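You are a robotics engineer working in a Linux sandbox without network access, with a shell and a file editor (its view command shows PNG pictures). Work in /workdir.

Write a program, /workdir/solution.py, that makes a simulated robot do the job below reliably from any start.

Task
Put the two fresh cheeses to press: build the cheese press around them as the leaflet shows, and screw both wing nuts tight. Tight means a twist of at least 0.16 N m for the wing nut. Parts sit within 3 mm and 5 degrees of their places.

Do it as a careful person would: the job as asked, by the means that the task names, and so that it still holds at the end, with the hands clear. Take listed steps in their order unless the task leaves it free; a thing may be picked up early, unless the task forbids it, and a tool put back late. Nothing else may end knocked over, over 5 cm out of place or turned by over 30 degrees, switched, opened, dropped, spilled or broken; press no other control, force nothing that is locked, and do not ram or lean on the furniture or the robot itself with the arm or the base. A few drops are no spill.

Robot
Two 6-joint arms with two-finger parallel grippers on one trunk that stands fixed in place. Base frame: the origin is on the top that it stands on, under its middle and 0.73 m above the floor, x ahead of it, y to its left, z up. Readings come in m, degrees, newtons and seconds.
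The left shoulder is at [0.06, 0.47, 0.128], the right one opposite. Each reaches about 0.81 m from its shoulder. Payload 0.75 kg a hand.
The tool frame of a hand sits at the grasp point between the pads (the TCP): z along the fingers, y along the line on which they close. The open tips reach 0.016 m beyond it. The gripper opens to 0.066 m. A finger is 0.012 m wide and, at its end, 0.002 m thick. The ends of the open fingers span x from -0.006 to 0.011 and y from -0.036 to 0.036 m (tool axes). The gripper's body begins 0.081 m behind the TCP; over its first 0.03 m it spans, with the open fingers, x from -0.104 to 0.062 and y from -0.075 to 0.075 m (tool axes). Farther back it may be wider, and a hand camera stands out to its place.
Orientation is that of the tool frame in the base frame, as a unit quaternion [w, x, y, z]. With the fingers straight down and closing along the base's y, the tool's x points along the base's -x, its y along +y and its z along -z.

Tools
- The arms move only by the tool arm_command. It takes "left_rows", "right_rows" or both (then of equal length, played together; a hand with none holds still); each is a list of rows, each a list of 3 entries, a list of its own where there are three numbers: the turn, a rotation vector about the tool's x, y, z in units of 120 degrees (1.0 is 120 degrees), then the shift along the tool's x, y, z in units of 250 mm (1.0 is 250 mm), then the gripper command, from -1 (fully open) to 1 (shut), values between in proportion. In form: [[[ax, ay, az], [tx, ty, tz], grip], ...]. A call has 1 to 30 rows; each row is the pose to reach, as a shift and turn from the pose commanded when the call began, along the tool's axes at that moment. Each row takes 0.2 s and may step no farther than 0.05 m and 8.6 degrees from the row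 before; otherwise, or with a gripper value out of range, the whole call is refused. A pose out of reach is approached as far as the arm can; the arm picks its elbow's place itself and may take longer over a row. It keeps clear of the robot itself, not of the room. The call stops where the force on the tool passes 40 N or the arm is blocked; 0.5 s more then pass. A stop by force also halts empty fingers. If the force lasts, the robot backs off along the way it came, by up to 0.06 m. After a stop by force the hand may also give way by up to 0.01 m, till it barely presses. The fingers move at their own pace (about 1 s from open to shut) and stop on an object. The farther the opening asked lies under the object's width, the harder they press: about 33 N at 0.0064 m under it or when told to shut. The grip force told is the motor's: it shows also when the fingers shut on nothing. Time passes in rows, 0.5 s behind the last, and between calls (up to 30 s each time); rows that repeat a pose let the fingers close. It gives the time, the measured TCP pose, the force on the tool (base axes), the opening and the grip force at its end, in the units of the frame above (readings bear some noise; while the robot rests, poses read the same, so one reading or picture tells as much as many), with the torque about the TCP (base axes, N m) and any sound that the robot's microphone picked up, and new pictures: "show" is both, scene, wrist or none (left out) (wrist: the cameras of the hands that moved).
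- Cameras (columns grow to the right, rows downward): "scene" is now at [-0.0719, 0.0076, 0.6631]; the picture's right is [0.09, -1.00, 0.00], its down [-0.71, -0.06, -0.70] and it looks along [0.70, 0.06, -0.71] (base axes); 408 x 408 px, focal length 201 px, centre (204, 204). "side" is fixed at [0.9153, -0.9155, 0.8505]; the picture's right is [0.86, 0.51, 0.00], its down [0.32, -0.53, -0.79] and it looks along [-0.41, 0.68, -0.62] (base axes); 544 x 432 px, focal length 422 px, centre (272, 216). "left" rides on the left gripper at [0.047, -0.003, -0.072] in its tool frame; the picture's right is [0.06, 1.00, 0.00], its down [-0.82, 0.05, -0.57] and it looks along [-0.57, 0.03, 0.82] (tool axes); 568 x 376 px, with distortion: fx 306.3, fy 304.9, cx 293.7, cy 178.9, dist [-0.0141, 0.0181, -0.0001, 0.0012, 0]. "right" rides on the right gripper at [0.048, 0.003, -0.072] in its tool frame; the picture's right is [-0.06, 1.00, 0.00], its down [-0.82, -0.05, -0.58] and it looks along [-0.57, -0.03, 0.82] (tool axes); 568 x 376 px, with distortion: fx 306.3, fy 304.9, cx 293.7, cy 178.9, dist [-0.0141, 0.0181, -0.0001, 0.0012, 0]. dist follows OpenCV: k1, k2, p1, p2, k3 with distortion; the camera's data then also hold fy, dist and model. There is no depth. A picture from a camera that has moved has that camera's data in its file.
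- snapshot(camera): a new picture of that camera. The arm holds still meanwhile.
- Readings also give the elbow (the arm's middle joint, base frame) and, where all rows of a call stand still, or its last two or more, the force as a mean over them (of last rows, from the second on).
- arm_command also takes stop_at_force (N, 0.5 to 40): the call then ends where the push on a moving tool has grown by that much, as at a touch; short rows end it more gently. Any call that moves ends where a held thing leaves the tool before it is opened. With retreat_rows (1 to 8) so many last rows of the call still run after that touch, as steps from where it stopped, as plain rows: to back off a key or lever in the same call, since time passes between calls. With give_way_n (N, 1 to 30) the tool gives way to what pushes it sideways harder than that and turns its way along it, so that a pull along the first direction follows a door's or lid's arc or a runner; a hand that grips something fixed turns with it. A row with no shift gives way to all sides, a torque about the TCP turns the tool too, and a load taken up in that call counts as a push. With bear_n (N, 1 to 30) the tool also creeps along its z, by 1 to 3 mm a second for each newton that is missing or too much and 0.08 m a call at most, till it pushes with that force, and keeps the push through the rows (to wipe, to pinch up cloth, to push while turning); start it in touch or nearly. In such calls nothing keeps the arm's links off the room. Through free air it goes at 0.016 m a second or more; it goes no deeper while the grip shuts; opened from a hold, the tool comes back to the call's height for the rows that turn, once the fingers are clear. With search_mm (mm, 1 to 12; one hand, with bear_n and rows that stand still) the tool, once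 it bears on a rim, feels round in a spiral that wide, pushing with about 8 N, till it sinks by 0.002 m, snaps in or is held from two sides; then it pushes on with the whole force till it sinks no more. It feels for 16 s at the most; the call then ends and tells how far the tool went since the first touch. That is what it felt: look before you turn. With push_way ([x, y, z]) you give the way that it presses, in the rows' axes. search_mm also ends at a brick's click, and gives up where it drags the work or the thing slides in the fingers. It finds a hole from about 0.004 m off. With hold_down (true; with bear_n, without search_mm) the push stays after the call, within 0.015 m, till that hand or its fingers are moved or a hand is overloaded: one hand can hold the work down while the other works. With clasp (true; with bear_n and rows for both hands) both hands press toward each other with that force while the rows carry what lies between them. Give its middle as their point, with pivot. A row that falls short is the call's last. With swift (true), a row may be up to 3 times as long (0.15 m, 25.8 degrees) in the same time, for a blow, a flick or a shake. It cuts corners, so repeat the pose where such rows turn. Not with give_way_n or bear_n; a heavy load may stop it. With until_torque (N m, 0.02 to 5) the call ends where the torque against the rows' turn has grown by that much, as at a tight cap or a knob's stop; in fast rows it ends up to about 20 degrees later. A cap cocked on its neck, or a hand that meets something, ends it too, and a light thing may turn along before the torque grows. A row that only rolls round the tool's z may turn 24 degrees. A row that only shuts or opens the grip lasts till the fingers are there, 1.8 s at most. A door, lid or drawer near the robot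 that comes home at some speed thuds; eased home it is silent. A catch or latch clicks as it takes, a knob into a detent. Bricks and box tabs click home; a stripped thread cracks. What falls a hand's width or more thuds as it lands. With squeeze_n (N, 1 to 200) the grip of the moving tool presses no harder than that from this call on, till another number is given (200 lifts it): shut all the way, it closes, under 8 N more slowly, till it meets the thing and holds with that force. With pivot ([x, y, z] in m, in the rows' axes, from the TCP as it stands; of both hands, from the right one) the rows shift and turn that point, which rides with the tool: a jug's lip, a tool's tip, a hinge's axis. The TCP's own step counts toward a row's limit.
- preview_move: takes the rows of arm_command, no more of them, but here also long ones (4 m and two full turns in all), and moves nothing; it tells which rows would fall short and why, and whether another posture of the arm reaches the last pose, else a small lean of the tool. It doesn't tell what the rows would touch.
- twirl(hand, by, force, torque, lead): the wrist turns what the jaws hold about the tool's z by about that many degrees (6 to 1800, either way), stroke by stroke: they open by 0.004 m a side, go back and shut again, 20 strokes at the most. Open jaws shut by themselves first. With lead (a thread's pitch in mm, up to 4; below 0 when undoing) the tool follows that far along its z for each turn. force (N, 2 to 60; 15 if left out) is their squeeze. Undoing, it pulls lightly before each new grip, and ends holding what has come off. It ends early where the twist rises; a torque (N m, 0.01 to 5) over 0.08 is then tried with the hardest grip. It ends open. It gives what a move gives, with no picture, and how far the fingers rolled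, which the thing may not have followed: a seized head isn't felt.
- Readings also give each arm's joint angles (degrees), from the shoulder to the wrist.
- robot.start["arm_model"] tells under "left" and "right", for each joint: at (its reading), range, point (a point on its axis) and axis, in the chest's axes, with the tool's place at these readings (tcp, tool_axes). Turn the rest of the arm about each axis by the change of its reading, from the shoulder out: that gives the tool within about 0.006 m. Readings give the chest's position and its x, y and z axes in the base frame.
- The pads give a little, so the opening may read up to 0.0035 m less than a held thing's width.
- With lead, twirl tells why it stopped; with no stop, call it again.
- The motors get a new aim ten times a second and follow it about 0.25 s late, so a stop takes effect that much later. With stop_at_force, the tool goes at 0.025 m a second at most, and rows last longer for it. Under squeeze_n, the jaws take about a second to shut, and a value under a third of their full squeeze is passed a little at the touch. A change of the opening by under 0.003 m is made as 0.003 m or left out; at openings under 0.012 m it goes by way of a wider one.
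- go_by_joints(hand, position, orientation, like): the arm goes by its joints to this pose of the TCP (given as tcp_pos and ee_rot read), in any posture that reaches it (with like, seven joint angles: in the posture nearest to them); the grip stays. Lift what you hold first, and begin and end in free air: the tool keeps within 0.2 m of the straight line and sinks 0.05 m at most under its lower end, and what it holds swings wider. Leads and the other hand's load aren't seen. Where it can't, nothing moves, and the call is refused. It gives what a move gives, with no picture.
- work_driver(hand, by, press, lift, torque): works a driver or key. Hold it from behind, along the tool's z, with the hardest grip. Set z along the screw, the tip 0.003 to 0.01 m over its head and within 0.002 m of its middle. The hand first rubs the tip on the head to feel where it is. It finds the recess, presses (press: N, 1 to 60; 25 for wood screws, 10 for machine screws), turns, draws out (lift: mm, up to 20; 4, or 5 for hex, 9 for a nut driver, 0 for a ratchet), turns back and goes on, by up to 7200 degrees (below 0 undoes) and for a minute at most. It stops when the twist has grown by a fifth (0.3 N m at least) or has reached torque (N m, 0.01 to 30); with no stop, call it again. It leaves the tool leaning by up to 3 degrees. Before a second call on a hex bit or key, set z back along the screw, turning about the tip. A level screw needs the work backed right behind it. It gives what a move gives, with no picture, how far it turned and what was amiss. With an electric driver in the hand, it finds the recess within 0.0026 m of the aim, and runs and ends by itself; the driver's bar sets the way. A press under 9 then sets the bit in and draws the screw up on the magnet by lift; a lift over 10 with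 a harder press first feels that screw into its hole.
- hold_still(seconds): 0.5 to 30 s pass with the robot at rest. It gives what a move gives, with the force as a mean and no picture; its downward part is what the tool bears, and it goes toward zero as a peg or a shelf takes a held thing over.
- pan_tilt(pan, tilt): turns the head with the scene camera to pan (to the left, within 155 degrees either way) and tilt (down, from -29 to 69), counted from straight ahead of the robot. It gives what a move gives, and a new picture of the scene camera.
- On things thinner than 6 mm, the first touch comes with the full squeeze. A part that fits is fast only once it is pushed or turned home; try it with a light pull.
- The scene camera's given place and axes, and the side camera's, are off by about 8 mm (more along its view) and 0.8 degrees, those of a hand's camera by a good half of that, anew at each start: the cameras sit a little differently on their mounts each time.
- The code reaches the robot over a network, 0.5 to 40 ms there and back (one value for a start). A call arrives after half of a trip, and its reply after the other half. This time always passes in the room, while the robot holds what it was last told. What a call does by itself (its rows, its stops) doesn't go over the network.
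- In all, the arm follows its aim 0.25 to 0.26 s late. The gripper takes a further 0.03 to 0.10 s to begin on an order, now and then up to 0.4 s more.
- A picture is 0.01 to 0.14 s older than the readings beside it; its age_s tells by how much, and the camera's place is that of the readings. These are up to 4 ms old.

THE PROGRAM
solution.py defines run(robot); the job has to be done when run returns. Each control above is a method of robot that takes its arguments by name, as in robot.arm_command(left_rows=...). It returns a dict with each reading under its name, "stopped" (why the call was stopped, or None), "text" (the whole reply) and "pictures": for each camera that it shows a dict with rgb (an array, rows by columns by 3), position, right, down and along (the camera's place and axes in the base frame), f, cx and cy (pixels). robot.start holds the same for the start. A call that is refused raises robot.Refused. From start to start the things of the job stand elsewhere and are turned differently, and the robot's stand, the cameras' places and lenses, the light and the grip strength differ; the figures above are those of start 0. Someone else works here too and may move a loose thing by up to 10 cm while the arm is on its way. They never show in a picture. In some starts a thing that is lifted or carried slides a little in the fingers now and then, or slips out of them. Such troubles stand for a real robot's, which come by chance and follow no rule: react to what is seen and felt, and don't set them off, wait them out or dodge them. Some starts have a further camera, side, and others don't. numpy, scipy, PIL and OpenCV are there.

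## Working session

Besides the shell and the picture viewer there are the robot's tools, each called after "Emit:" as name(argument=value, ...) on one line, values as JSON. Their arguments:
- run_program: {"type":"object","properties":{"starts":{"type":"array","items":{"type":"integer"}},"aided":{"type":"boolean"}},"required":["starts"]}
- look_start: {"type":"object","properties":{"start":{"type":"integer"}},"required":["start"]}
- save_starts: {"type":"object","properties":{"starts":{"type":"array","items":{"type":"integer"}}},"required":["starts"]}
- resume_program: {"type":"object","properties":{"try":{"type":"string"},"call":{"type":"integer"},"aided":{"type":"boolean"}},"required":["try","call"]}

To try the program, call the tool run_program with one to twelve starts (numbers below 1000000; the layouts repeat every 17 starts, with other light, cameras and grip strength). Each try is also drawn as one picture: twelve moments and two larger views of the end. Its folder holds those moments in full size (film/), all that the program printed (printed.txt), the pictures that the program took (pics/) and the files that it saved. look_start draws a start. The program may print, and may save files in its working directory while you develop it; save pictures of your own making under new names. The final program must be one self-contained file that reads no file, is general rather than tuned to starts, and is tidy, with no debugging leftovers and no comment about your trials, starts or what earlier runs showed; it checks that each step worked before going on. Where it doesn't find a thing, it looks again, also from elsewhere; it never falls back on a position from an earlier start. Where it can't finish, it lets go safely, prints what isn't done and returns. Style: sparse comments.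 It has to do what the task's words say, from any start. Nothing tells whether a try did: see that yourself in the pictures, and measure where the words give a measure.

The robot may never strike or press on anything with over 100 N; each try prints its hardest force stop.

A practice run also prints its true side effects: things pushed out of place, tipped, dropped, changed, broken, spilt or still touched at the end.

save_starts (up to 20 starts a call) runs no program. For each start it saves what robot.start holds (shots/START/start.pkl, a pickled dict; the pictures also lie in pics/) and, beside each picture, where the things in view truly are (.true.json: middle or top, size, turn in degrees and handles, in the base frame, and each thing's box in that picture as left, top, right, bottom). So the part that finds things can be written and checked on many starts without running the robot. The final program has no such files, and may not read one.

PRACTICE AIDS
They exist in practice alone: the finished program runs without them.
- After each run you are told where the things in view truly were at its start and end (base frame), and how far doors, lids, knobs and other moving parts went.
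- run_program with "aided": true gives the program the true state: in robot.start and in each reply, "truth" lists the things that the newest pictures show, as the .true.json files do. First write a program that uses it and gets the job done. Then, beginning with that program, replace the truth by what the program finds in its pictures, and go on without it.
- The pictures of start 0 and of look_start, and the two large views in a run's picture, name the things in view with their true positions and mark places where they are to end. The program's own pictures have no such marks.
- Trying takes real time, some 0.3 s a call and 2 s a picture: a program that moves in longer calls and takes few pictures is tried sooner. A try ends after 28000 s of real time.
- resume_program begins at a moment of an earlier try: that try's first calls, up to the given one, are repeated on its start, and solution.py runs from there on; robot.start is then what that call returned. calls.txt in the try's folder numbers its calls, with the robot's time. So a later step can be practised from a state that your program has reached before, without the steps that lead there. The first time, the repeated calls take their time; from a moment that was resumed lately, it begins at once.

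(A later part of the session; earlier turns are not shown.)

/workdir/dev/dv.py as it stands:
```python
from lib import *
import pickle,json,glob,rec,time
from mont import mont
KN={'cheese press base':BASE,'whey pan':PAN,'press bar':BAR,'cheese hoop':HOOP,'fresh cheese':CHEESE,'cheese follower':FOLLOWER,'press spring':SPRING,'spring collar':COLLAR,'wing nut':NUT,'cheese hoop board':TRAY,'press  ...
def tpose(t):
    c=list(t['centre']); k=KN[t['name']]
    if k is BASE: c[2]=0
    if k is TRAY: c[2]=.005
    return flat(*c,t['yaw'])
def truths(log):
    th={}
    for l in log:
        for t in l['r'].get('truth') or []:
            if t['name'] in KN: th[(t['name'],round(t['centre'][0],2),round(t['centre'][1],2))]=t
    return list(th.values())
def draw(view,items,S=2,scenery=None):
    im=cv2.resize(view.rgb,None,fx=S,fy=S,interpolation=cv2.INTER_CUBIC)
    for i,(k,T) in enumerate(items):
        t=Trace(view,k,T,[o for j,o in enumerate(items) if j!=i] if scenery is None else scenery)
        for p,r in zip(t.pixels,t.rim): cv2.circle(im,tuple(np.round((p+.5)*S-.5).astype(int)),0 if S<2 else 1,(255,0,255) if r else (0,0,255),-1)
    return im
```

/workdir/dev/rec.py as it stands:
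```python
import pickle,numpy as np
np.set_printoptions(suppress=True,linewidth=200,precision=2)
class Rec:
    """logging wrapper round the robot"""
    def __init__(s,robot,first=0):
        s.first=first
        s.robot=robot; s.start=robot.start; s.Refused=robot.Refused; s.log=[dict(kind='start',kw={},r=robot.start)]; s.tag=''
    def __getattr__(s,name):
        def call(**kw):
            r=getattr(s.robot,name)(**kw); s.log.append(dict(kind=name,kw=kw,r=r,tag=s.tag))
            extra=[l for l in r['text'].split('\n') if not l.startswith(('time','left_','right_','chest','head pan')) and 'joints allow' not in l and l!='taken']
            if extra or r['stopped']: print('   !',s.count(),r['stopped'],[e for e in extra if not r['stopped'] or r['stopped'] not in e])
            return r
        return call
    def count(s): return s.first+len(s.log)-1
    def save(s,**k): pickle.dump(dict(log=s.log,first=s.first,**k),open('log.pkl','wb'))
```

```bash
cd /workdir; cat runs/029_start106/printed.txt | head -150; cat dev/aid.py; cat solution.py; cat dev/build.sh
```

```text
== 0 press base call 4
   rod left 1.42 20.0
   rod right 1.29 20.0
   approach 0.82 [-0.6  0.4 -0.1 -0.1 -0.   0.1]
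   approach 0.81 [-0.6  0.5 -0.1 -0.1 -0.   0.1]
   approach 0.83 [ 0.4 -0.2 -0.1  0.   0.  -0.1]
   approach 0.87 [ 0.4 -0.1 -0.1  0.  -0.  -0.1]
   widths [0.0076, 0.0076]
   rods [array([0.27, 1.32, 0.27]), array([1.68, 0.06, 1.05])]
   base [ 2.5  0.2  0.1 -0.1 -0.2  0.4]
   took 38s cpu 4s
== 1 whey pan call 20
   direct 1.96 ('right', 10) 16 3
      shifted whey pan 0.55 0.83 [-0.2 -3.9 -0.6 -1.4 -0.2 -1.4]
   approach 0.83 [-0.  -3.9 -0.6 -1.5 -0.2 -1.4]
   approach 0.72 [-0.  -4.  -0.4 -1.4 -0.2 -1.4]
   width 2.3
   hold 0.76
   picked [-0.2 -0.4 -0.7  0.2  0.1 -0.2]
   hold 0.69
      look left {'base': 0.71, ' pan': 0.65} [ 1.3 -3.   7.6 -0.1 -0.   0. ]
      look right {'base': 0.87, ' pan': 0.7} [ 1.8 -3.1  7.5 -0.2 -0.   0.1]
   hover [ 0.3 -0.1  3.7 -0.1 -0.1 -0. ] [ 56.  35.  74.   6.  63. -36.]
   probe 0 [ 0.4  0.4 -3.8  0.3 -0.3 -0.2]
      look right {'base': 0.93, ' pan': 0.72} [ 0.6 -2.3 -3.9  1.3 -0.4 -0.2]
      look left {'base': 0.7, ' pan': 0.63} [ 0.5 -1.4 -4.3  1.1 -0.2 -0.2]
   aside 1.6 above -0.2
   confirm 0.71 0.71 aside 1.1 height -0.2 [ 0.4 -0.8 -0.7 -0.3  0.2 -0.2] [ 0.5 -0.6 -1.3  0.2 -0.5 -0.1]
   took 60s cpu 5s
== 2 hoop call 45
   direct 4.14 ('left', -40) 11 10
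   approach 0.90 [-0.1 -0.4  0.3 -0.1  0.1 -0. ]
   approach 0.82 [ 0.1 -0.4  0.4 -0.1  0.1  0. ]
   width 59.4
   hold 0.75
   picked [ 2.   0.2 -0.5 -0.6  0.8 -0.5]
   RECOVER a move was refused (row 13 steps farther than a row can; nothing moved)
   hold 0.72
   set down 0.91 [ 1.3  0.3 -0.1  0.4 -0.2 -0. ]
   direct 1.94 ('left', -30) 15 11
   approach 0.89 [-0.   0.3 -0.1  0.1  0.   0. ]
   approach 0.78 [-0.3  0.1 -0.2  0.   0.1  0. ]
   width 59.7
   hold 0.72
   picked [ 0.2  0.1 -0.1 -0.1 -0.1 -0.1]
   hold 0.72
      look right {'base': 0.75, ' pan': 0.73, 'hoop': 0.77} [-1.2 -0.6  6.3 -0.1  0.4  0.2]
      look left {'base': 0.95, ' pan': 0.64, 'hoop': 0.6} [-1.2 -0.5  6.3 -0.1  0.4  0.2]
   hover [-0.6  0.6  2.6  0.1  0.   0. ] [-60.  38.  68.  10.  44. 156.]
   probe 0.0 [ 0.5 -1.3 -2.2 -0.4 -0.3  0.1]
      look left {'base': 0.98, ' pan': 0.63, 'hoop': 0.75} [ 0.4 -1.1 -1.9  0.1  0.1  0.1]
      look right {'base': 0.76, ' pan': 0.75, 'hoop': 0.75} [ 0.4 -1.1 -1.9  0.1  0.1  0.1]
   aside 1.2 above 0.5
   hover [ 0.5  0.4  3.9  0.3 -0.1 -0.1] [-60.  38.  68.  10.  43. 156.]
   probe 0.0 [ 1.  -0.9 -2.  -0.5 -0.4  0.1]
      look left {'base': 0.98, ' pan': 0.65, 'hoop': 0.74} [ 0.8 -0.7 -1.9  0.1  0.1 -0. ]
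      look right {'base': 0.77, ' pan': 0.82, 'hoop': 0.76} [ 0.8 -0.8 -1.9  0.1  0.1  0. ]
   aside 1.1 above 0.6
   hover [-0.3  0.4  4.1 -0.1  0.2  0.2] [-60.  38.  70.  10.  42. 155.]
   probe 0.0 [ 1.  -1.2 -2.1 -0.5 -0.3  0.1]
      look left {'base': 0.97, ' pan': 0.65, 'hoop': 0.73} [ 0.8 -0.7 -1.8  0.   0.1  0.1]
      look right {'base': 0.77, ' pan': 0.78, 'hoop': 0.75} [ 0.8 -0.8 -1.9  0.1  0.1  0.1]
   aside 1.1 above 0.6
   hover [-0.1  0.9  4.1  0.2  0.2  0.1] [-61.  37.  70.  11.  41. 154.]
   probe 0.0 [ 0.5 -1.4 -2.1 -0.6 -0.6 -0.3]
      look left {'base': 0.99, ' pan': 0.62, 'hoop': 0.75} [ 0.3 -1.1 -1.8  0.1 -0.1 -0.2]
      look right {'base': 0.77, ' pan': 0.76, 'hoop': 0.76} [ 0.3 -1.2 -1.9  0.1 -0.1 -0.2]
   aside 1.2 above 0.6
   hover [-0.8  0.2  2.6  0.1  0.3  0. ] [-61.  37.  72.  11.  39. 154.]
   probe 0.0 [ 0.5 -0.4 -1.6 -0.3 -0.3 -0.2]
      look left {'base': 0.98, ' pan': 0.62, 'hoop': 0.74} [ 0.4 -0.4 -1.7 -0.1  0.  -0.2]
      look right {'base': 0.76, ' pan': 0.75, 'hoop': 0.76} [ 0.4 -0.4 -1.8  0.   0.  -0.2]
   aside 0.6 above 0.6
   hover [0.3 0.6 5.3 0.2 0.1 0.1] [-61.  37.  72.  12.  39. 154.]
   probe 0.0 [ 1.1 -1.6 -2.3 -0.7 -0.4 -0. ]
      look left {'base': 0.99, ' pan': 0.63, 'hoop': 0.75} [ 0.6 -0.8 -1.7  0.   0.1  0.1]
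      look right {'base': 0.77, ' pan': 0.79, 'hoop': 0.77} [ 0.7 -1.  -1.7  0.1  0.1  0.1]
   aside 1.2 above 0.7
   hover [-0.5 -0.4  4.2 -0.2 -0.  -0.1] [-61.  36.  73.  12.  36. 153.]
   probe 0.0 [ 0.4 -1.3 -1.8 -0.7 -0.5 -0.2]
      look left {'base': 0.98, ' pan': 0.6, 'hoop': 0.75} [ 0.4 -1.  -1.7  0.1 -0.1 -0.2]
      look right {'base': 0.74, ' pan': 0.77, 'hoop': 0.76} [ 0.4 -1.1 -1.7  0.1 -0.  -0.2]
   aside 1.2 above 0.7
   hover [ 0.1  0.2  3.3  0.1 -0.1 -0.1] [-61.  36.  74.  13.  35. 153.]
   probe 0.0 [ 0.1 -0.8 -1.6 -0.4 -0.3 -0.2]
      look left {'base': 0.99, ' pan': 0.61, 'hoop': 0.75} [ 0.1 -0.9 -1.6 -0.2 -0.1 -0. ]
      look right {'base': 0.76, ' pan': 0.77, 'hoop': 0.76} [ 0.2 -1.  -1.7 -0.2 -0.  -0. ]
   aside 1.0 above 0.8
   hover [-0.9 -0.5  3.1  0.   0.1 -0.3] [-61.  36.  75.  12.  34. 153.]
   probe 0.0 [ 1.  -1.4 -2.8 -0.5 -0.4 -0.2]
      look left {'base': 0.98, ' pan': 0.66, 'hoop': 0.75} [ 0.6 -0.9 -2.   0.1 -0.  -0.2]
      look right {'base': 0.73, ' pan': 0.75, 'hoop': 0.77} [ 0.6 -1.  -2.   0.1 -0.  -0.2]
   aside 1.2 above 0.5
   hover [-0.9 -0.3  3.2  0.   0.3 -0.1] [-61.  36.  76.  13.  33. 152.]
   probe 0.0 [ 0.7 -0.8 -1.9 -0.5 -0.3  0. ]
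      look left {'base': 0.99, ' pan': 0.64, 'hoop': 0.74} [ 0.8 -0.5 -1.8 -0.1  0.1 -0. ]
      look right {'base': 0.74, ' pan': 0.76, 'hoop': 0.76} [ 0.8 -0.6 -1.8 -0.   0.1 -0. ]
   aside 1.1 above 0.7
   hover [ 0.  -0.4  5.   0.1 -0.1 -0.1] [-61.  35.  76.  14.  32. 151.]
   probe 0.0 [ 0.9 -1.2 -2.3 -0.4 -0.4 -0. ]
      look left {'base': 0.98, ' pan': 0.63, 'hoop': 0.75} [ 0.5 -0.9 -1.9  0.  -0.   0. ]
      look right {'base': 0.75, ' pan': 0.77, 'hoop': 0.78} [ 0.5 -1.  -1.9  0.1 -0.   0.1]
   aside 1.1 above 0.5
   hover [-0.1 -0.3  4.7 -0.   0.   0.1] [-61.  35.  77.  14.  31. 150.]
   probe 0.0 [ 0.5 -1.1 -2.7 -0.5 -0.5 -0.1]
      look left {'base': 0.98, ' pan': 0.61, 'hoop': 0.75} [ 0.2 -0.7 -1.9 -0.  -0.1 -0.1]
      look right {'base': 0.74, ' pan': 0.76, 'hoop': 0.75} [ 0.3 -0.8 -1.9  0.  -0.1 -0.1]
   aside 0.9 above 0.5
   RECOVER the hoop does not go in
   hold 0.73
   set down 0.90 [ 1.1 -0.4 -0.2  0.3 -0.   0. ]
   direct 1.95 ('left', -30) 15 11
   approach 0.88 [-0. -0. -0. -0. -0. -0.]
   approach 0.77 [-0.  -0.1  0.  -0.  -0.   0. ]
   width 59.7
   hold 0.75
   picked [ 0.6  0.  -0.4 -0.1  0.1 -0. ]
   hold 0.72
      look right {'base': 0.64, ' pan': 0.62, 'hoop': 0.79} [ 0.3  0.1  9.1 -0.2  0.3  0.3]
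      look left {'base': 0.97, ' pan': 0.58, 'hoop': 0.65} [ 0.3 -0.1  9.3 -0.2  0.2  0.3]
   hover [-0.1  0.2  5.  -0.2  0.   0.2] [-62.  39.  66.  16.  47. 143.]
   probe 0.0 [ 0.3 -0.6 -1.8 -0.3 -0.1  0.1]
      look left {'base': 0.95, ' pan': 0.67, 'hoop': 0.74} [ 0.2 -0.6 -1.6 -0.1  0.2  0.1]
      look right {'base': 0.68, ' pan': 0.62, 'hoop': 0.7} [ 0.3 -0.7 -1.7 -0.1  0.2  0.1]
   aside 0.7 above 0.8
   hover [-0.8  0.7  3.7 -0.   0.3  0.2] [-62.  39.  66.  16.  47. 142.]
   probe 0.0 [ 0.6  0.1 -1.9 -0.2 -0.2  0.1]
      look left {'base': 0.92, ' pan': 0.68, 'hoop': 0.76} [ 0.6 -0.1 -1.8 -0.1  0.1 -0. ]
      look right {'base': 0.67, ' pan': 0.61, 'hoop': 0.71} [ 0.7 -0.1 -1.8 -0.   0.1 -0. ]
   aside 0.7 above 0.6
   hover [-0.3 -0.2  1.   0.  -0.1 -0. ] [-62.  40.  67.  17.  46. 142.]
   probe 0.0 [ 0.3 -0.7 -2.1 -0.2 -0.2 -0.1]
      look left {'base': 0.94, ' pan': 0.66, 'hoop': 0.75} [ 0.2 -0.7 -1.8  0.2 -0.1 -0. ]
      look right {'base': 0.68, ' pan': 0.66, 'hoop': 0.7} [ 0.2 -0.8 -1.8  0.2 -0.  -0.1]
   aside 0.8 above 0.7
   hover [-0.1 -0.1  5.1  0.2 -0.  -0.3] [-62.  39.  67.  17.  46. 142.]
   probe 0.0 [ 0.7 -0.9 -2.  -0.3 -0.3 -0. ]
      look left {'base': 0.95, ' pan': 0.67, 'hoop': 0.75} [ 0.4 -0.8 -1.8  0.1 -0.   0. ]
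      look right {'base': 0.66, ' pan': 0.61, 'hoop': 0.7} [ 0.5 -0.8 -1.8  0.2 -0.   0. ]
   aside 1.0 above 0.6
   hover [ 0.2  0.1  3.8  0.  -0.1 -0. ] [-62.  39.  68.  17.  44. 141.]
   probe 0.0 [ 1.9 -1.5 -0.6 -0.6 -0.6 -0. ]
      look left {'base': 0.95, ' pan': 0.68, 'hoop': 0.75} [ 1.6 -1.3 -0.6  1.5  1.9  0.1]
      look right {'base': 0.69, ' pan': 0.68, 'hoop': 0.68} [ 1.6 -1.4 -0.6  1.5  1.9  0.1]
   aside 2.1 above 3.1
   hover [-0.3  0.3  4.3 -0.   0.2  0.2] [-63.  37.  72.  21.  40. 138.]
   probe 0.0 [ 0.8 -0.8 -1.5 -0.3 -0.2 -0.1]
      look left {'base': 0.96, ' pan': 0.65, 'hoop': 0.75} [ 0.5 -0.6 -1.5  0.4  0.6 -0.1]
      look right {'base': 0.7, ' pan': 0.64, 'hoop': 0.73} [ 0.5 -0.6 -1.5  0.4  0.6 -0. ]
   aside 0.8 above 1.3
from dv import *
from rec import Rec
import os,lib,io,traceback
KK={k.name:k for k in KN.values()}
SHARED={'K'+k.name:k for k in vars(lib).values() if isinstance(k,Kind)}
LIMIT=[3]
class Pk(pickle.Pickler):
    def persistent_id(s,x):
        if isinstance(x,Kind): return 'K'+x.name
        if isinstance(x,Rec): return 'rec'
def dump(o,name):
    with open(name,'wb') as f: Pk(f).dump(o)
def undump(name,R=None):
    class U(pickle.Unpickler):
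        def persistent_load(s,k): return R if k=='rec' else SHARED[k]
    return U(open(name,'rb')).load()
class Dev(Builder):
    troubles=0
    def recover(s,t):
        s.troubles+=1
        if s.troubles>LIMIT[0]: raise Stuck(f'dev limit: {t}')
        super().recover(t)
    def fill(s,seat):
        n=s.controls.count(); i=s.seats.index(seat); dump(s,f'state_{i}_{n}.pkl'); t=time.time(); c=time.process_time()
        print(f'== {i} {seat.kind.name} call {n}',flush=True)
        super().fill(seat)
        print(f'   took {time.time()-t:.0f}s cpu {time.process_time()-c:.0f}s')
def begin(robot,cls=Dev):
    """start from the cached calibration of this start (102..118)"""
    n=int(os.getcwd().split('start')[-1]); R=Rec(robot); o=cls(R)
    D=pickle.load(open(f'/workdir/dev/cal/{n}.pkl','rb'))
    for a,e in zip(o.arms,D['errors']): a.errors=e; o.belief.reset(a,np.diag((ARM_DOUBT/8)**2))
    for k,T in D['things']:
        t=o.add(KK[k],T,doubt(.7,.3,.1,.3))
        if KK[k] not in (TRAY,BASE): o.lay(t,T)
    tr=min(of(o,TRAY),key=lambda t:t.pose()[1,3]); o.add(PEGS,tr.pose(),doubt(1,.1,.1,.5))
    o.add(LEAFLET,pose(*D['leaflet']),doubt(2,.1,.1,1))
    for a in o.arms: o.jump(a,a.q-[0,8,0,0,0,0])
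    for a in o.arms: o.park(a)
    return R,o
def resume(robot,pattern):
    f=sorted(glob.glob('/workdir/runs/'+pattern))[0]; R=Rec(robot,int(f[:-4].split('_')[-1])); o=undump(f,R)
    for a,b in zip(o.seats,leaflet()): a.__dict__.update({k:v for k,v in b.__dict__.items() if k not in('parent','thing')})
    return R,o
def of(o,k): return [t for t in o.things if t.kind is k]
def guarded(R,o,job):
    try: job()
    except (Trouble,Stuck) as t: print('TROUBLE',t); print(traceback.format_exc()[-500:])
    finally: dump(o,f'state_end_{R.count()}.pkl'); R.save()
import sys; sys.path.insert(0,'/workdir/dev')
from aid import *
def run(robot):
    R,o=begin(robot)
    guarded(R,o,o.build)
cd /workdir/dev; cat src/*.py > lib.py; cat >> lib.py <<'F'


def note(*a):
    print(*[round(float(x), 2) if isinstance(x, float) else x.round(1) if isinstance(x, np.ndarray) else x for x in a], flush=True)
F
```

```bash
cd /workdir/dev; cat src/e_view.py src/f_belief.py src/g_motion.py
```

```text
# ---------------------------------------------------------------- pictures

# The table's colour under white light; the ranges of hue, saturation and brightness (the table's is 1).
TABLE_GREEN = np.float32([0.858, 1, 0.831])
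SKINS = {"dark wood": ((12, 35), (0.2, 0.85), (0.2, 0.9)), "wood": ((24, 68), (0.14, 0.75), (0.82, 9)),
         "cream": ((25, 80), (-1, 0.33), (1.02, 9)), "steel": ((-999, 999), (-1, 0.115), (0.6, 9)),
         "blue": ((185, 230), (0.22, 2), (0.2, 9)), "red": ((-15, 13), (0.5, 2), (0.05, 9)),
         "brass": ((31, 66), (0.2, 2), (0.35, 9)), "table": ((80, 135), (0.1, 0.35), (0.5, 1.3))}
PALE = ("wood", "cream", "steel", "brass")


def within(values, limits, soft):
    return np.clip(np.minimum(values - limits[0], limits[1] - values) / soft + 0.5, 0, 1)


def sample(image, pixels):
    found = cv2.remap(image, pixels.astype(np.float32).reshape(len(pixels), -1, 2), None,
                      cv2.INTER_LINEAR)
    return found.reshape(pixels.shape[:-1] + image.shape[2:])


class Sight:
    """What the camera of an arm can see from a posture."""

    def __init__(self, arm, q, other):
        self.arm, self.q, self.lens = arm, q, arm.lens
        self.hands = arm.jaws(q) + other.jaws(other.q) + [(PALM, other.pose())]
        self.limb = other.limb(other.q)[-12:]
        self.taken_from = self.camera()

    def camera(self):
        return self.arm.camera(self.q)

    def pixels(self, points):
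        return self.lens.project(apply(inv(self.camera()), points))

    def sees(self, points, scenery=()):
        camera = self.camera()
        local = apply(inv(camera), points)
        pixels = self.lens.project(local)
        seen = (local[:, 2] > 0.02) & (pixels > 3).all(1) & (pixels < self.lens.size - 4).all(1)
        limb = apply(inv(self.taken_from), self.limb[:, :3])
        ahead = unit(local) @ limb.T
        seen &= ~((ahead > 0) & (ahead < np.linalg.norm(local, axis=1, keepdims=True))
                  & ((limb ** 2).sum(1) - ahead ** 2 < self.limb[:, 3] ** 2)).any(1)
        drift = camera @ inv(self.taken_from)
        things = [(kind, drift @ T) for kind, T in self.hands] + list(scenery)
        rays = unit(points[seen] - camera[:3, 3])
        for kind, T in things:
            centre = T[:3, 3] - camera[:3, 3]
            if (centre @ centre - (rays @ centre) ** 2).min(initial=np.inf) < kind.radius ** 2:
                eye, moved = apply(inv(T), camera[:3, 3]), apply(inv(T), points)
                for solid in kind.solids:
                    seen[seen] = ~solid.hides(eye, moved[seen])
        return seen


class View(Sight):
    """A picture from a hand's camera."""

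    def __init__(self, picture, arm, other):
        super().__init__(arm, arm.q, other)
        self.rgb = picture["rgb"]
        self.image = cv2.GaussianBlur(self.rgb.astype(np.float32), (0, 0), 0.7)
        self.gy, self.gx = np.gradient(self.image, axis=(0, 1))
        self.spread_edges, self.skins = {}, {}
        colours = self.image[::4, ::4].reshape(-1, 3)
        red, green, blue = colours.T
        table = (green > np.max([red, blue, 0.56 * (red + blue)], axis=0)) & (green > 70)
        if table.mean() > 0.04:
            arm.table_colour = np.median(colours[table], axis=0)
        self.white = arm.table_colour / TABLE_GREEN

    def skin_map(self, skin, blur):
        """How much each pixel looks like a material."""
        if (skin, blur) not in self.skins:
            if blur:
                found = cv2.GaussianBlur(self.skin_map(skin, 0), (0, 0), blur * 0.7)
            else:
                hues, saturations, brightnesses = SKINS[skin]
                colours, burnt = self.image / self.white, self.image > 249
                colours = np.where(burnt, colours.max(2, keepdims=True), colours)
                hue, saturation, _ = cv2.split(cv2.cvtColor(colours, cv2.COLOR_RGB2HSV))
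                middle = sum(hues) / 2
                found = (within(wrap(hue - middle) + middle, hues, 2 + 1 / (saturation + 0.001))
                         * np.maximum(within(saturation, saturations, 0.05),
                                      within(saturation + 0.06 * burnt[..., 0], saturations, 0.05))
                         * within(colours[..., 1], brightnesses, 0.15))
            self.skins[skin, blur] = found
        return self.skins[skin, blur]

    def shades(self, skin, points):
        pixels = np.rint(self.pixels(points)).astype(int).clip(0, self.lens.size - 1)
        return self.skin_map(skin, 0)[pixels[:, 1], pixels[:, 0]]

    def edge_map(self, blur):
        """How near each pixel is to an edge, for eight directions of the edge's normal."""
        if blur not in self.spread_edges:
            if blur:
                disc = cv2.getStructuringElement(cv2.MORPH_ELLIPSE, (2 * blur - 1,) * 2)
                maps = [cv2.GaussianBlur(cv2.dilate(m, disc), (0, 0), blur)
                        for m in self.edge_map(0)]
            else:
                xx, xy, yy = [np.einsum("ijk,ijk->ij", a, b) for a, b in (
                    (self.gx, self.gx), (self.gx, self.gy), (self.gy, self.gy))]
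                turns = np.arange(8, dtype=np.float32) * np.float32(np.pi / 8)
                across = np.sqrt(np.abs([xx * c * c + 2 * xy * c * s + yy * s * s
                                         for c, s in zip(np.cos(turns), np.sin(turns))]))
                maps = np.maximum(across - np.roll(across, 4, axis=0) - 2, 0)
                maps = maps / (maps + 6)
            self.spread_edges[blur] = np.array(maps)
        return self.spread_edges[blur]

    def nearest_edges(self, pixels, normals, reach):
        """Offset and strength of the likeliest edge along each normal."""
        steps = np.arange(-reach - 1, reach + 1.1, 0.5)
        line = pixels[:, None] + steps[:, None] * normals[:, None]
        gx, gy = sample(self.gx, line), sample(self.gy, line)
        nx, ny = normals.T[:, :, None, None]
        across = np.linalg.norm(gx * nx + gy * ny, axis=2)
        clean = np.maximum(across - np.linalg.norm(gx * ny - gy * nx, axis=2), 0)[:, 2:-2]
        peak = (across[:, 2:-2] >= across[:, 3:-1]) & (across[:, 2:-2] >= across[:, 1:-3])
        merit = peak * np.sqrt(clean) * np.exp(-(steps[2:-2] / reach) ** 2)
        i, best = np.arange(len(pixels)), merit.argmax(1)
        a, b, c = across[i, best], across[i, best + 2], across[i, best + 4]
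        offset = steps[best + 2] + np.clip((a - c) / np.minimum(2 * (a - 2 * b + c), -1e-3), -0.5, 0.5)
        return offset, clean[i, best] * peak[i, best]


class Trace:
    """The edges of a part that a view should show, and how they move when the part does."""

    def __init__(self, view, kind, T, scenery):
        camera = view.camera()
        eye = apply(inv(T), camera[:3, 3])
        spacing = max(3 * norm(eye) / view.lens.focal[0], kind.radius / 45)
        outlines = [solid.outline(eye, spacing) for solid in kind.solids]
        points, along, side, rim = [np.concatenate(column) for column in zip(*outlines)]
        tinted = np.concatenate([o[3] & (solid.skin == kind.skin) for o, solid in zip(outlines, kind.solids)])
        seen = view.sees(apply(T, points), [(kind, T)] + scenery)
        self.view, self.share = view, (seen & rim).sum() / max(rim.sum(), 1)
        self.points, self.along, self.side, self.rim = points[seen], along[seen], side[seen], rim[seen]
        self.weight, self.tinted, self.skin = np.where(self.rim, 1, 0.4), tinted[seen], kind.skin
        local = apply(inv(camera) @ T, self.points)
        self.pixels = view.lens.project(local)
        x, y, z = local.T
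        flow = np.array([[1 / z, 0 * z, -x / z ** 2], [0 * z, 1 / z, -y / z ** 2]]).transpose(2, 0, 1)
        flow = view.lens.focal[:, None] * flow @ camera[:3, :3].T
        tangent, outward = [np.einsum("nij,nj->ni", flow, v @ T[:3, :3].T)
                            for v in (self.along, self.side)]
        normals = unit(tangent[:, ::-1] * [1, -1])
        self.normals = normals * np.where((normals * outward).sum(1, keepdims=True) < 0, -1, 1)
        turning = np.radians(np.cross((self.points @ T[:3, :3].T)[:, None], flow))
        if not kind.spin:
            turning -= (turning @ T[:3, 2])[..., None] * T[:3, 2]
        self.flow = np.concatenate([flow * MM, turning], axis=2)
        self.some = slice(None, None, len(self.points) // 120 + 1)

    def blur(self, doubt):
        """The doubt of the edges' places, in pixels."""
        return np.sqrt(np.einsum("nij,jk,nik->n", self.flow, doubt, self.flow).mean())

    def moved(self, steps, out=0):
        """Rows and columns of some of the points after each step, `out` pixels outside the edges."""
        pixels = (self.pixels + out * self.normals)[self.some, :, None] + self.flow[self.some] @ steps.T
        return tuple(np.rint(pixels[:, k]).astype(int).clip(0, self.view.lens.size[k] - 1) for k in (1, 0))

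    def merits(self, steps, blur):
        """How well the edges lie on edges of the picture after each of these steps."""
        way = np.rint(np.arctan2(*self.normals[self.some].T[::-1]) * 8 / np.pi).astype(int) % 8
        weight = self.weight[self.some]
        return weight @ self.view.edge_map(blur)[(way[:, None], *self.moved(steps))] / weight.sum()

    def contrasts(self, steps, blur):
        """How much more the picture has the part's colour inside its outline than outside."""
        skin, tinted = self.view.skin_map(self.skin, blur), self.tinted[self.some]
        return tinted @ (skin[self.moved(steps, -1 - blur)] - skin[self.moved(steps, 1 + blur)]) / (tinted.sum() + 1)


def traces_of(views, kind, T, scenery):
    return [t for t in (Trace(view, kind, T, scenery) for view in views) if len(t.points) >= 15]


def hunt(views, kind, T, doubt, scenery):
    """Searches the range of a doubtful pose for the place where the model's edges fit best."""
    draws = np.random.default_rng(0)
    root, best = np.linalg.cholesky(doubt + np.eye(6) * 1e-6), np.zeros((1, 6))
    for scale in (1.3, 0.7, 0.4, 0.22, 0.12):
        traces = traces_of(views, kind, nudged(T, root @ best[0]), scenery)
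        spread = scale * max([t.blur(doubt) for t in traces], default=0)
        if spread < 0.8:
            break
        tries = np.vstack([best, np.repeat(best, 900 // len(best), 0) + scale * draws.normal(size=(900, 6))])
        steps, blur = (tries - best[0]) @ root.T, 1 if spread < 5 else 2 if spread < 12 else 4
        merit = np.mean([t.merits(steps, blur) + 0.3 * t.contrasts(steps, blur) for t in traces], axis=0)
        best = tries[np.argsort(0.005 * (tries ** 2).sum(1) - merit)[:12]]
    return nudged(T, root @ best[0])


class Fit:
    """The pose near T, within its doubt, at which a model best fits the edges in some views."""

    def __init__(self, views, kind, T, doubt, scenery):
        self.kind, self.merit, self.contrast, self.share = kind, 0.0, 0.0, 0.0
        self.pose = hunt(views, kind, T, doubt, scenery)
        # The seventh unknown is how far bright or dark outlines seem to swell, in pixels.
        prior = block_diag(np.linalg.inv(doubt + np.eye(6) * 1e-6), 1 / 0.2 ** 2)
        for reach in (4, 3, 2, 2):
            traces = traces_of(views, kind, self.pose, scenery)
            if not traces:
                return
            offset, strength = np.hstack([t.view.nearest_edges(t.pixels, t.normals, reach)
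                                          for t in traces])
            J = np.vstack([np.c_[np.einsum("ni,nij->nj", t.normals, t.flow), t.rim] for t in traces])
            expected = np.concatenate([t.weight for t in traces])
            found = expected * np.clip((strength - 2.5) / 8, 0, 1)
            step, pull = np.zeros(7), prior @ np.r_[step_to(self.pose, T), 0]
            for width in (1, 0.7, 0.5, 0.35, 0.35):
                weight = found / (1 + ((offset - J @ step) / (width * reach)) ** 2) ** 2 / 0.5 ** 2
                H, b = J.T @ (J * weight[:, None]), J.T @ (weight * offset)
                step = np.linalg.solve(H + prior, b + pull)
            anchor, self.pose = self.pose, nudged(self.pose, step[:6])
        self.merit = found @ np.exp(-(offset - J @ step) ** 2) / expected.sum()
        self.contrast = np.mean([t.contrasts(step[None, :6], 1) for t in traces])
        self.share = max(t.share for t in traces)
        cov = np.linalg.inv(H + np.diag([1e-4] * 6 + [prior[6, 6]]))
        self.anchor, self.step, self.cov = anchor, (cov @ b)[:6], cov[:6, :6]


# ---------------------------------------------------------------- what is believed

def doubt(shift, rise, tilt, yaw):
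    return np.diag(np.square([shift, shift, rise, tilt, tilt, yaw], dtype=float))


class Thing:
    """A part, with its pose in the frame of its parent: a hand, another part or the room."""

    def __init__(self, kind, T):
        self.kind, self.local, self.parent, self.lost = kind, T, None, False

    def pose(self):
        return self.parent.pose() @ self.local if self.parent else self.local

    def points(self):
        return apply(self.pose(), self.kind.balls[:, :3])

    def chain(self):
        return [self] + (self.parent.chain() if self.parent else [])

    def nudge(self, step):
        self.local = nudged(self.local, step)


class Belief:
    """A Kalman filter over arms and things; each keeps its own mean, this keeps the covariance."""

    def __init__(self):
        self.slots, self.cov = {}, np.zeros((0, 0))

    def reset(self, member, cov):
        if member not in self.slots:
            self.slots[member] = len(self.cov) + np.arange(len(cov))
            self.cov = block_diag(self.cov, cov)
        slot = self.slots[member]
        self.cov[slot] = self.cov[:, slot] = 0
        self.loosen(member, cov)

    def loosen(self, member, cov):
        self.cov[np.ix_(self.slots[member], self.slots[member])] += cov

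    def slope(self, measure, members):
        value = measure()
        J = np.zeros((len(value), len(self.cov)))
        for member in set(members):
            slot = self.slots[member]
            for column, step in zip(slot, np.eye(len(slot)) * 0.01):
                member.nudge(step)
                J[:, column] = (measure() - value) / 0.01
                member.nudge(-step)
        return J

    def correct(self, J, miss, noise):
        """Takes a measurement in, unless it is far from all that is believed."""
        spread = self.cov @ J.T
        weight = np.linalg.inv(J @ spread + noise)
        surprise = miss @ weight @ miss
        if surprise > 50:
            return False
        weight /= max(surprise / 15, 1)
        step = spread @ weight @ miss
        for member, slot in self.slots.items():
            member.nudge(step[slot])
        self.cov -= spread @ weight @ spread.T
        self.cov = (self.cov + self.cov.T) / 2
        return True

    def observe(self, view, thing, scenery, least, slack=0.12):
        """Fits a thing to a view and takes the fit in if its merit is at least `least`."""
        camera, T = view.camera(), thing.pose()
        J = self.slope(lambda: step_to(T, camera @ inv(view.camera()) @ thing.pose()),
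                       [view.arm] + thing.chain())
        lever = np.eye(6)
        lever[:3, 3:] = np.radians(np.cross(T[:3, 3] - camera[:3, 3], np.eye(3))) / MM
        jitter = doubt(slack, slack, slack * 0.8, slack * 0.8)
        if view.arm not in thing.chain():
            jitter += lever @ doubt(0.12, 0.12, 0.05, 0.05) @ lever.T
        fit = Fit([view], thing.kind, T, J @ self.cov @ J.T + jitter, scenery)
        fit.taken = fit.merit >= least and self.correct(
            J, step_to(T, fit.anchor) + fit.step, fit.cov + jitter)
        return fit


# ---------------------------------------------------------------- moving

FAST, SLOW, CREEP = 36, 12, 4  # mm in a row
FAR = 0.03


def through(*postures):
    return np.vstack([postures[0]] + [np.linspace(a, b, int(norm((b - a) * [2, 2, 2, 1, 1, 0.5]) / 3) + 2)[1:]
                                      for a, b in zip(postures, postures[1:])])


def strides(path):
    """The lengths of a path's steps in mm; a turn of the tool by a degree counts as five."""
    tools = [links(q)[2] for q in path]
    steps = np.array([step_to(A, B) for A, B in zip(tools, tools[1:])])
    return np.maximum(np.linalg.norm(steps[:, :3], axis=1), 5 * np.linalg.norm(steps[:, 3:], axis=1))


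def apart(these, those):
    return (np.linalg.norm(these[..., None, :3] - those[:, :3], axis=-1)
            - these[..., None, 3] - those[:, 3]).min(-1)


class Robot:
    """Moves the arms among the things that are believed to be there."""

    def __init__(self, controls):
        self.controls, self.things = controls, []
        self.arms = self.left, self.right = [Arm(side, controls.start) for side in SHOULDERS]

    def other(self, arm):
        return self.right if arm is self.left else self.left

    def held(self, arm):
        return [thing for thing in self.things if thing.parent is arm]

    def call(self, control, moving, **arguments):
        try:
            reply = getattr(self.controls, control)(**arguments)
        except self.controls.Refused as refusal:
            reply = self.controls.hold_still(seconds=0.5)
            reply["stopped"] = f"a move was refused ({refusal})"
        for arm in self.arms:
            arm.read(reply)
            if reply["stopped"] and arm in moving:
                arm.aim = arm.q
        return reply

    def jump(self, arm, q):
        """Goes to a posture by the joints, after which the commanded pose is known for certain."""
        T = shifted(links(q)[2], arm.shoulder)
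        arm.aim = q
        self.call("go_by_joints", [arm], hand=arm.side, position=T[:3, 3].tolist(),
                  orientation=np.roll(Rotation.from_matrix(T[:3, :3]).as_quat(), 1).tolist(),
                  like=np.insert(q * JOINT_SIGNS[arm.side], 2, 0).tolist())

    def send(self, aims, show="none", **options):
        count = max(len(these) for these in aims.values())
        size = int(np.ceil(count / np.ceil(count / 24)))
        for start in range(0, count, size):
            rows = {arm.side + "_rows": arm.rows(these[start:start + size])
                    for arm, these in aims.items()}
            reply = self.call("arm_command", aims, show=show if start + size >= count else "none",
                              **rows, **options)
            if reply["stopped"]:
                raise Trouble(reply["stopped"])
        return reply

    def follow(self, paths, pace, free=True, show="none"):
        """Plays paths of equal length together; `free` tells that nothing will be touched."""
        paths = {arm: np.vstack([arm.q, path]) for arm, path in paths.items()}
        along = np.r_[0, np.cumsum(np.max([strides(path) for path in paths.values()], axis=0) + 1e-6)]
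        count = int(along[-1] / pace) + 3
        speeds = np.minimum(np.minimum(np.arange(count), np.arange(count)[::-1]) + 1, 3)
        at = np.cumsum(speeds) / speeds.sum() * along[-1]
        reply = self.send({arm: arm.aims(np.array([np.interp(at, along, q) for q in path.T]).T, free)
                           for arm, path in paths.items()}, show)
        for arm, path in paths.items():
            if free:
                arm.learn_lag(path[0], path[-1])
        return reply

    def slide(self, arm, T, pace=SLOW, **options):
        """Takes the tool along a straight line."""
        return self.follow({arm: [arm.reach(P) for P in between(arm.pose(), T)]}, pace, **options)

    def settle(self, arm, T, aside, up):
        """Comes to rest within some mm of T, trying again while friction leaves the tool too far off."""
        for attempt in range(8):
            miss = step_to(arm.pose(), T)
            if max(norm(miss[:2]) / aside, abs(miss[2]) / up, norm(miss[3:]) / aside) < 1 + attempt / 6:
                break
            self.slide(arm, T)

    def set_jaws(self, arms, opening, squeeze=200):
        for arm in arms:
            arm.opening = opening
        return self.send({arm: [arm.aim] * 3 for arm in arms}, squeeze_n=squeeze)

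    def gaps(self, these, skip=()):
        """How far each ball is from the table and from the things, up to FAR."""
        points, gap = these[..., :3], these[..., 2].copy()
        for thing in self.things:
            if thing not in skip and not thing.lost:
                local = apply(inv(thing.pose()), points)
                near = (np.abs(local) - thing.kind.half).max(-1) < these[..., 3] + FAR
                if near.any():
                    gap[near] = np.minimum(gap[near], thing.kind.distance(local[near]))
        return np.minimum(gap - these[..., 3], FAR)

    def room(self, arm, path, opening, target=None):
        """The arm's clearance at each posture. Its fingers may touch the target."""
        held, tools = self.held(arm), [arm.pose(q) for q in path]
        ends = [moved_balls(T, FINGER_BALLS) for T in jaw_poses(np.eye(4), opening)]
        ends = np.vstack(ends + [moved_balls(t.local, t.kind.balls) for t in held if t is not target])
        tall = np.vstack([t.points() for t in self.things if t not in held])
        tall = tall[tall[:, 2] > 0.03]
        return np.min([self.gaps(np.array([arm.limb(q) for q in path]), held).min(1) - 4 * MM,
                       [PALM.distance(apply(inv(T), tall)).min(initial=1) - 2 * MM for T in tools],
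                       self.gaps(np.array([moved_balls(T, ends) for T in tools]), held + [target]).min(1)],
                      axis=0)

    def elbow_room(self, arm, path, coming=()):
        """How far, less a margin, the arm keeps from the other one as that is now and is going to be."""
        def body(a, q):
            return np.vstack([a.limb(q), moved_balls(a.pose(q), balls(25, [0], (-20, 20), (-45, -5)))])
        other = self.other(arm)
        return apart(np.array([body(arm, q) for q in path]),
                     np.vstack([body(other, q) for q in (other.q, *coming)])).min(1) - 0.02

    def exits(self, arm, q):
        """Short ways that lead up and away from a posture, with their lengths."""
        tool, ways = arm.pose(q), [(0, [q])]
        for height in (0.04, 0.09, 0.15):
            ways.append((height + 0.01, [q, np.maximum(q - [0, 150 * height, 0, 0, 0, 0], JOINT_LOW)]))
            with suppress(Trouble):
                ways.append((height, [q] + [arm.reach(T) for T in between(tool, shifted(tool, Z * height))]))
        return ways

    def route(self, arm, goal):
        """A path to a posture that keeps clear of everything, the other arm included."""
        draws = np.random.default_rng(0)
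        pairs = sorted(product(self.exits(arm, arm.q), self.exits(arm, goal)), key=lambda p: p[0][0] + p[1][0])
        ways = [out + back[::-1] for (_, out), (_, back) in pairs]
        for (_, out), (_, back) in pairs * 2:
            detour = (out[-1] + back[-1]) / 2 + draws.normal([0, -15, 0, 0, 0, 0], [12, 12, 15, 15, 15, 25])
            ways.append(out + [detour.clip(JOINT_LOW, JOINT_HIGH)] + back[::-1])
        best = (0, None)
        for count, way in enumerate(ways):
            path = through(*way)
            room = np.minimum(self.room(arm, path, arm.width), self.elbow_room(arm, path))
            along = np.r_[0, np.cumsum(strides(path))] * MM
            eased = np.minimum(room[0] + along / 15, room[-1] + (along[-1] - along) / 15) - 3 * MM
            best = max(best, (room[room < eased].min(initial=FAR), path), key=first)
            if best[0] > max(0.02 - count * 0.3 * MM, 0.006):
                return best[1]
        raise Trouble("no way is free")

    def travel(self, arm, goal, **options):
        return self.follow({arm: self.route(arm, goal)}, FAST, **options)
```

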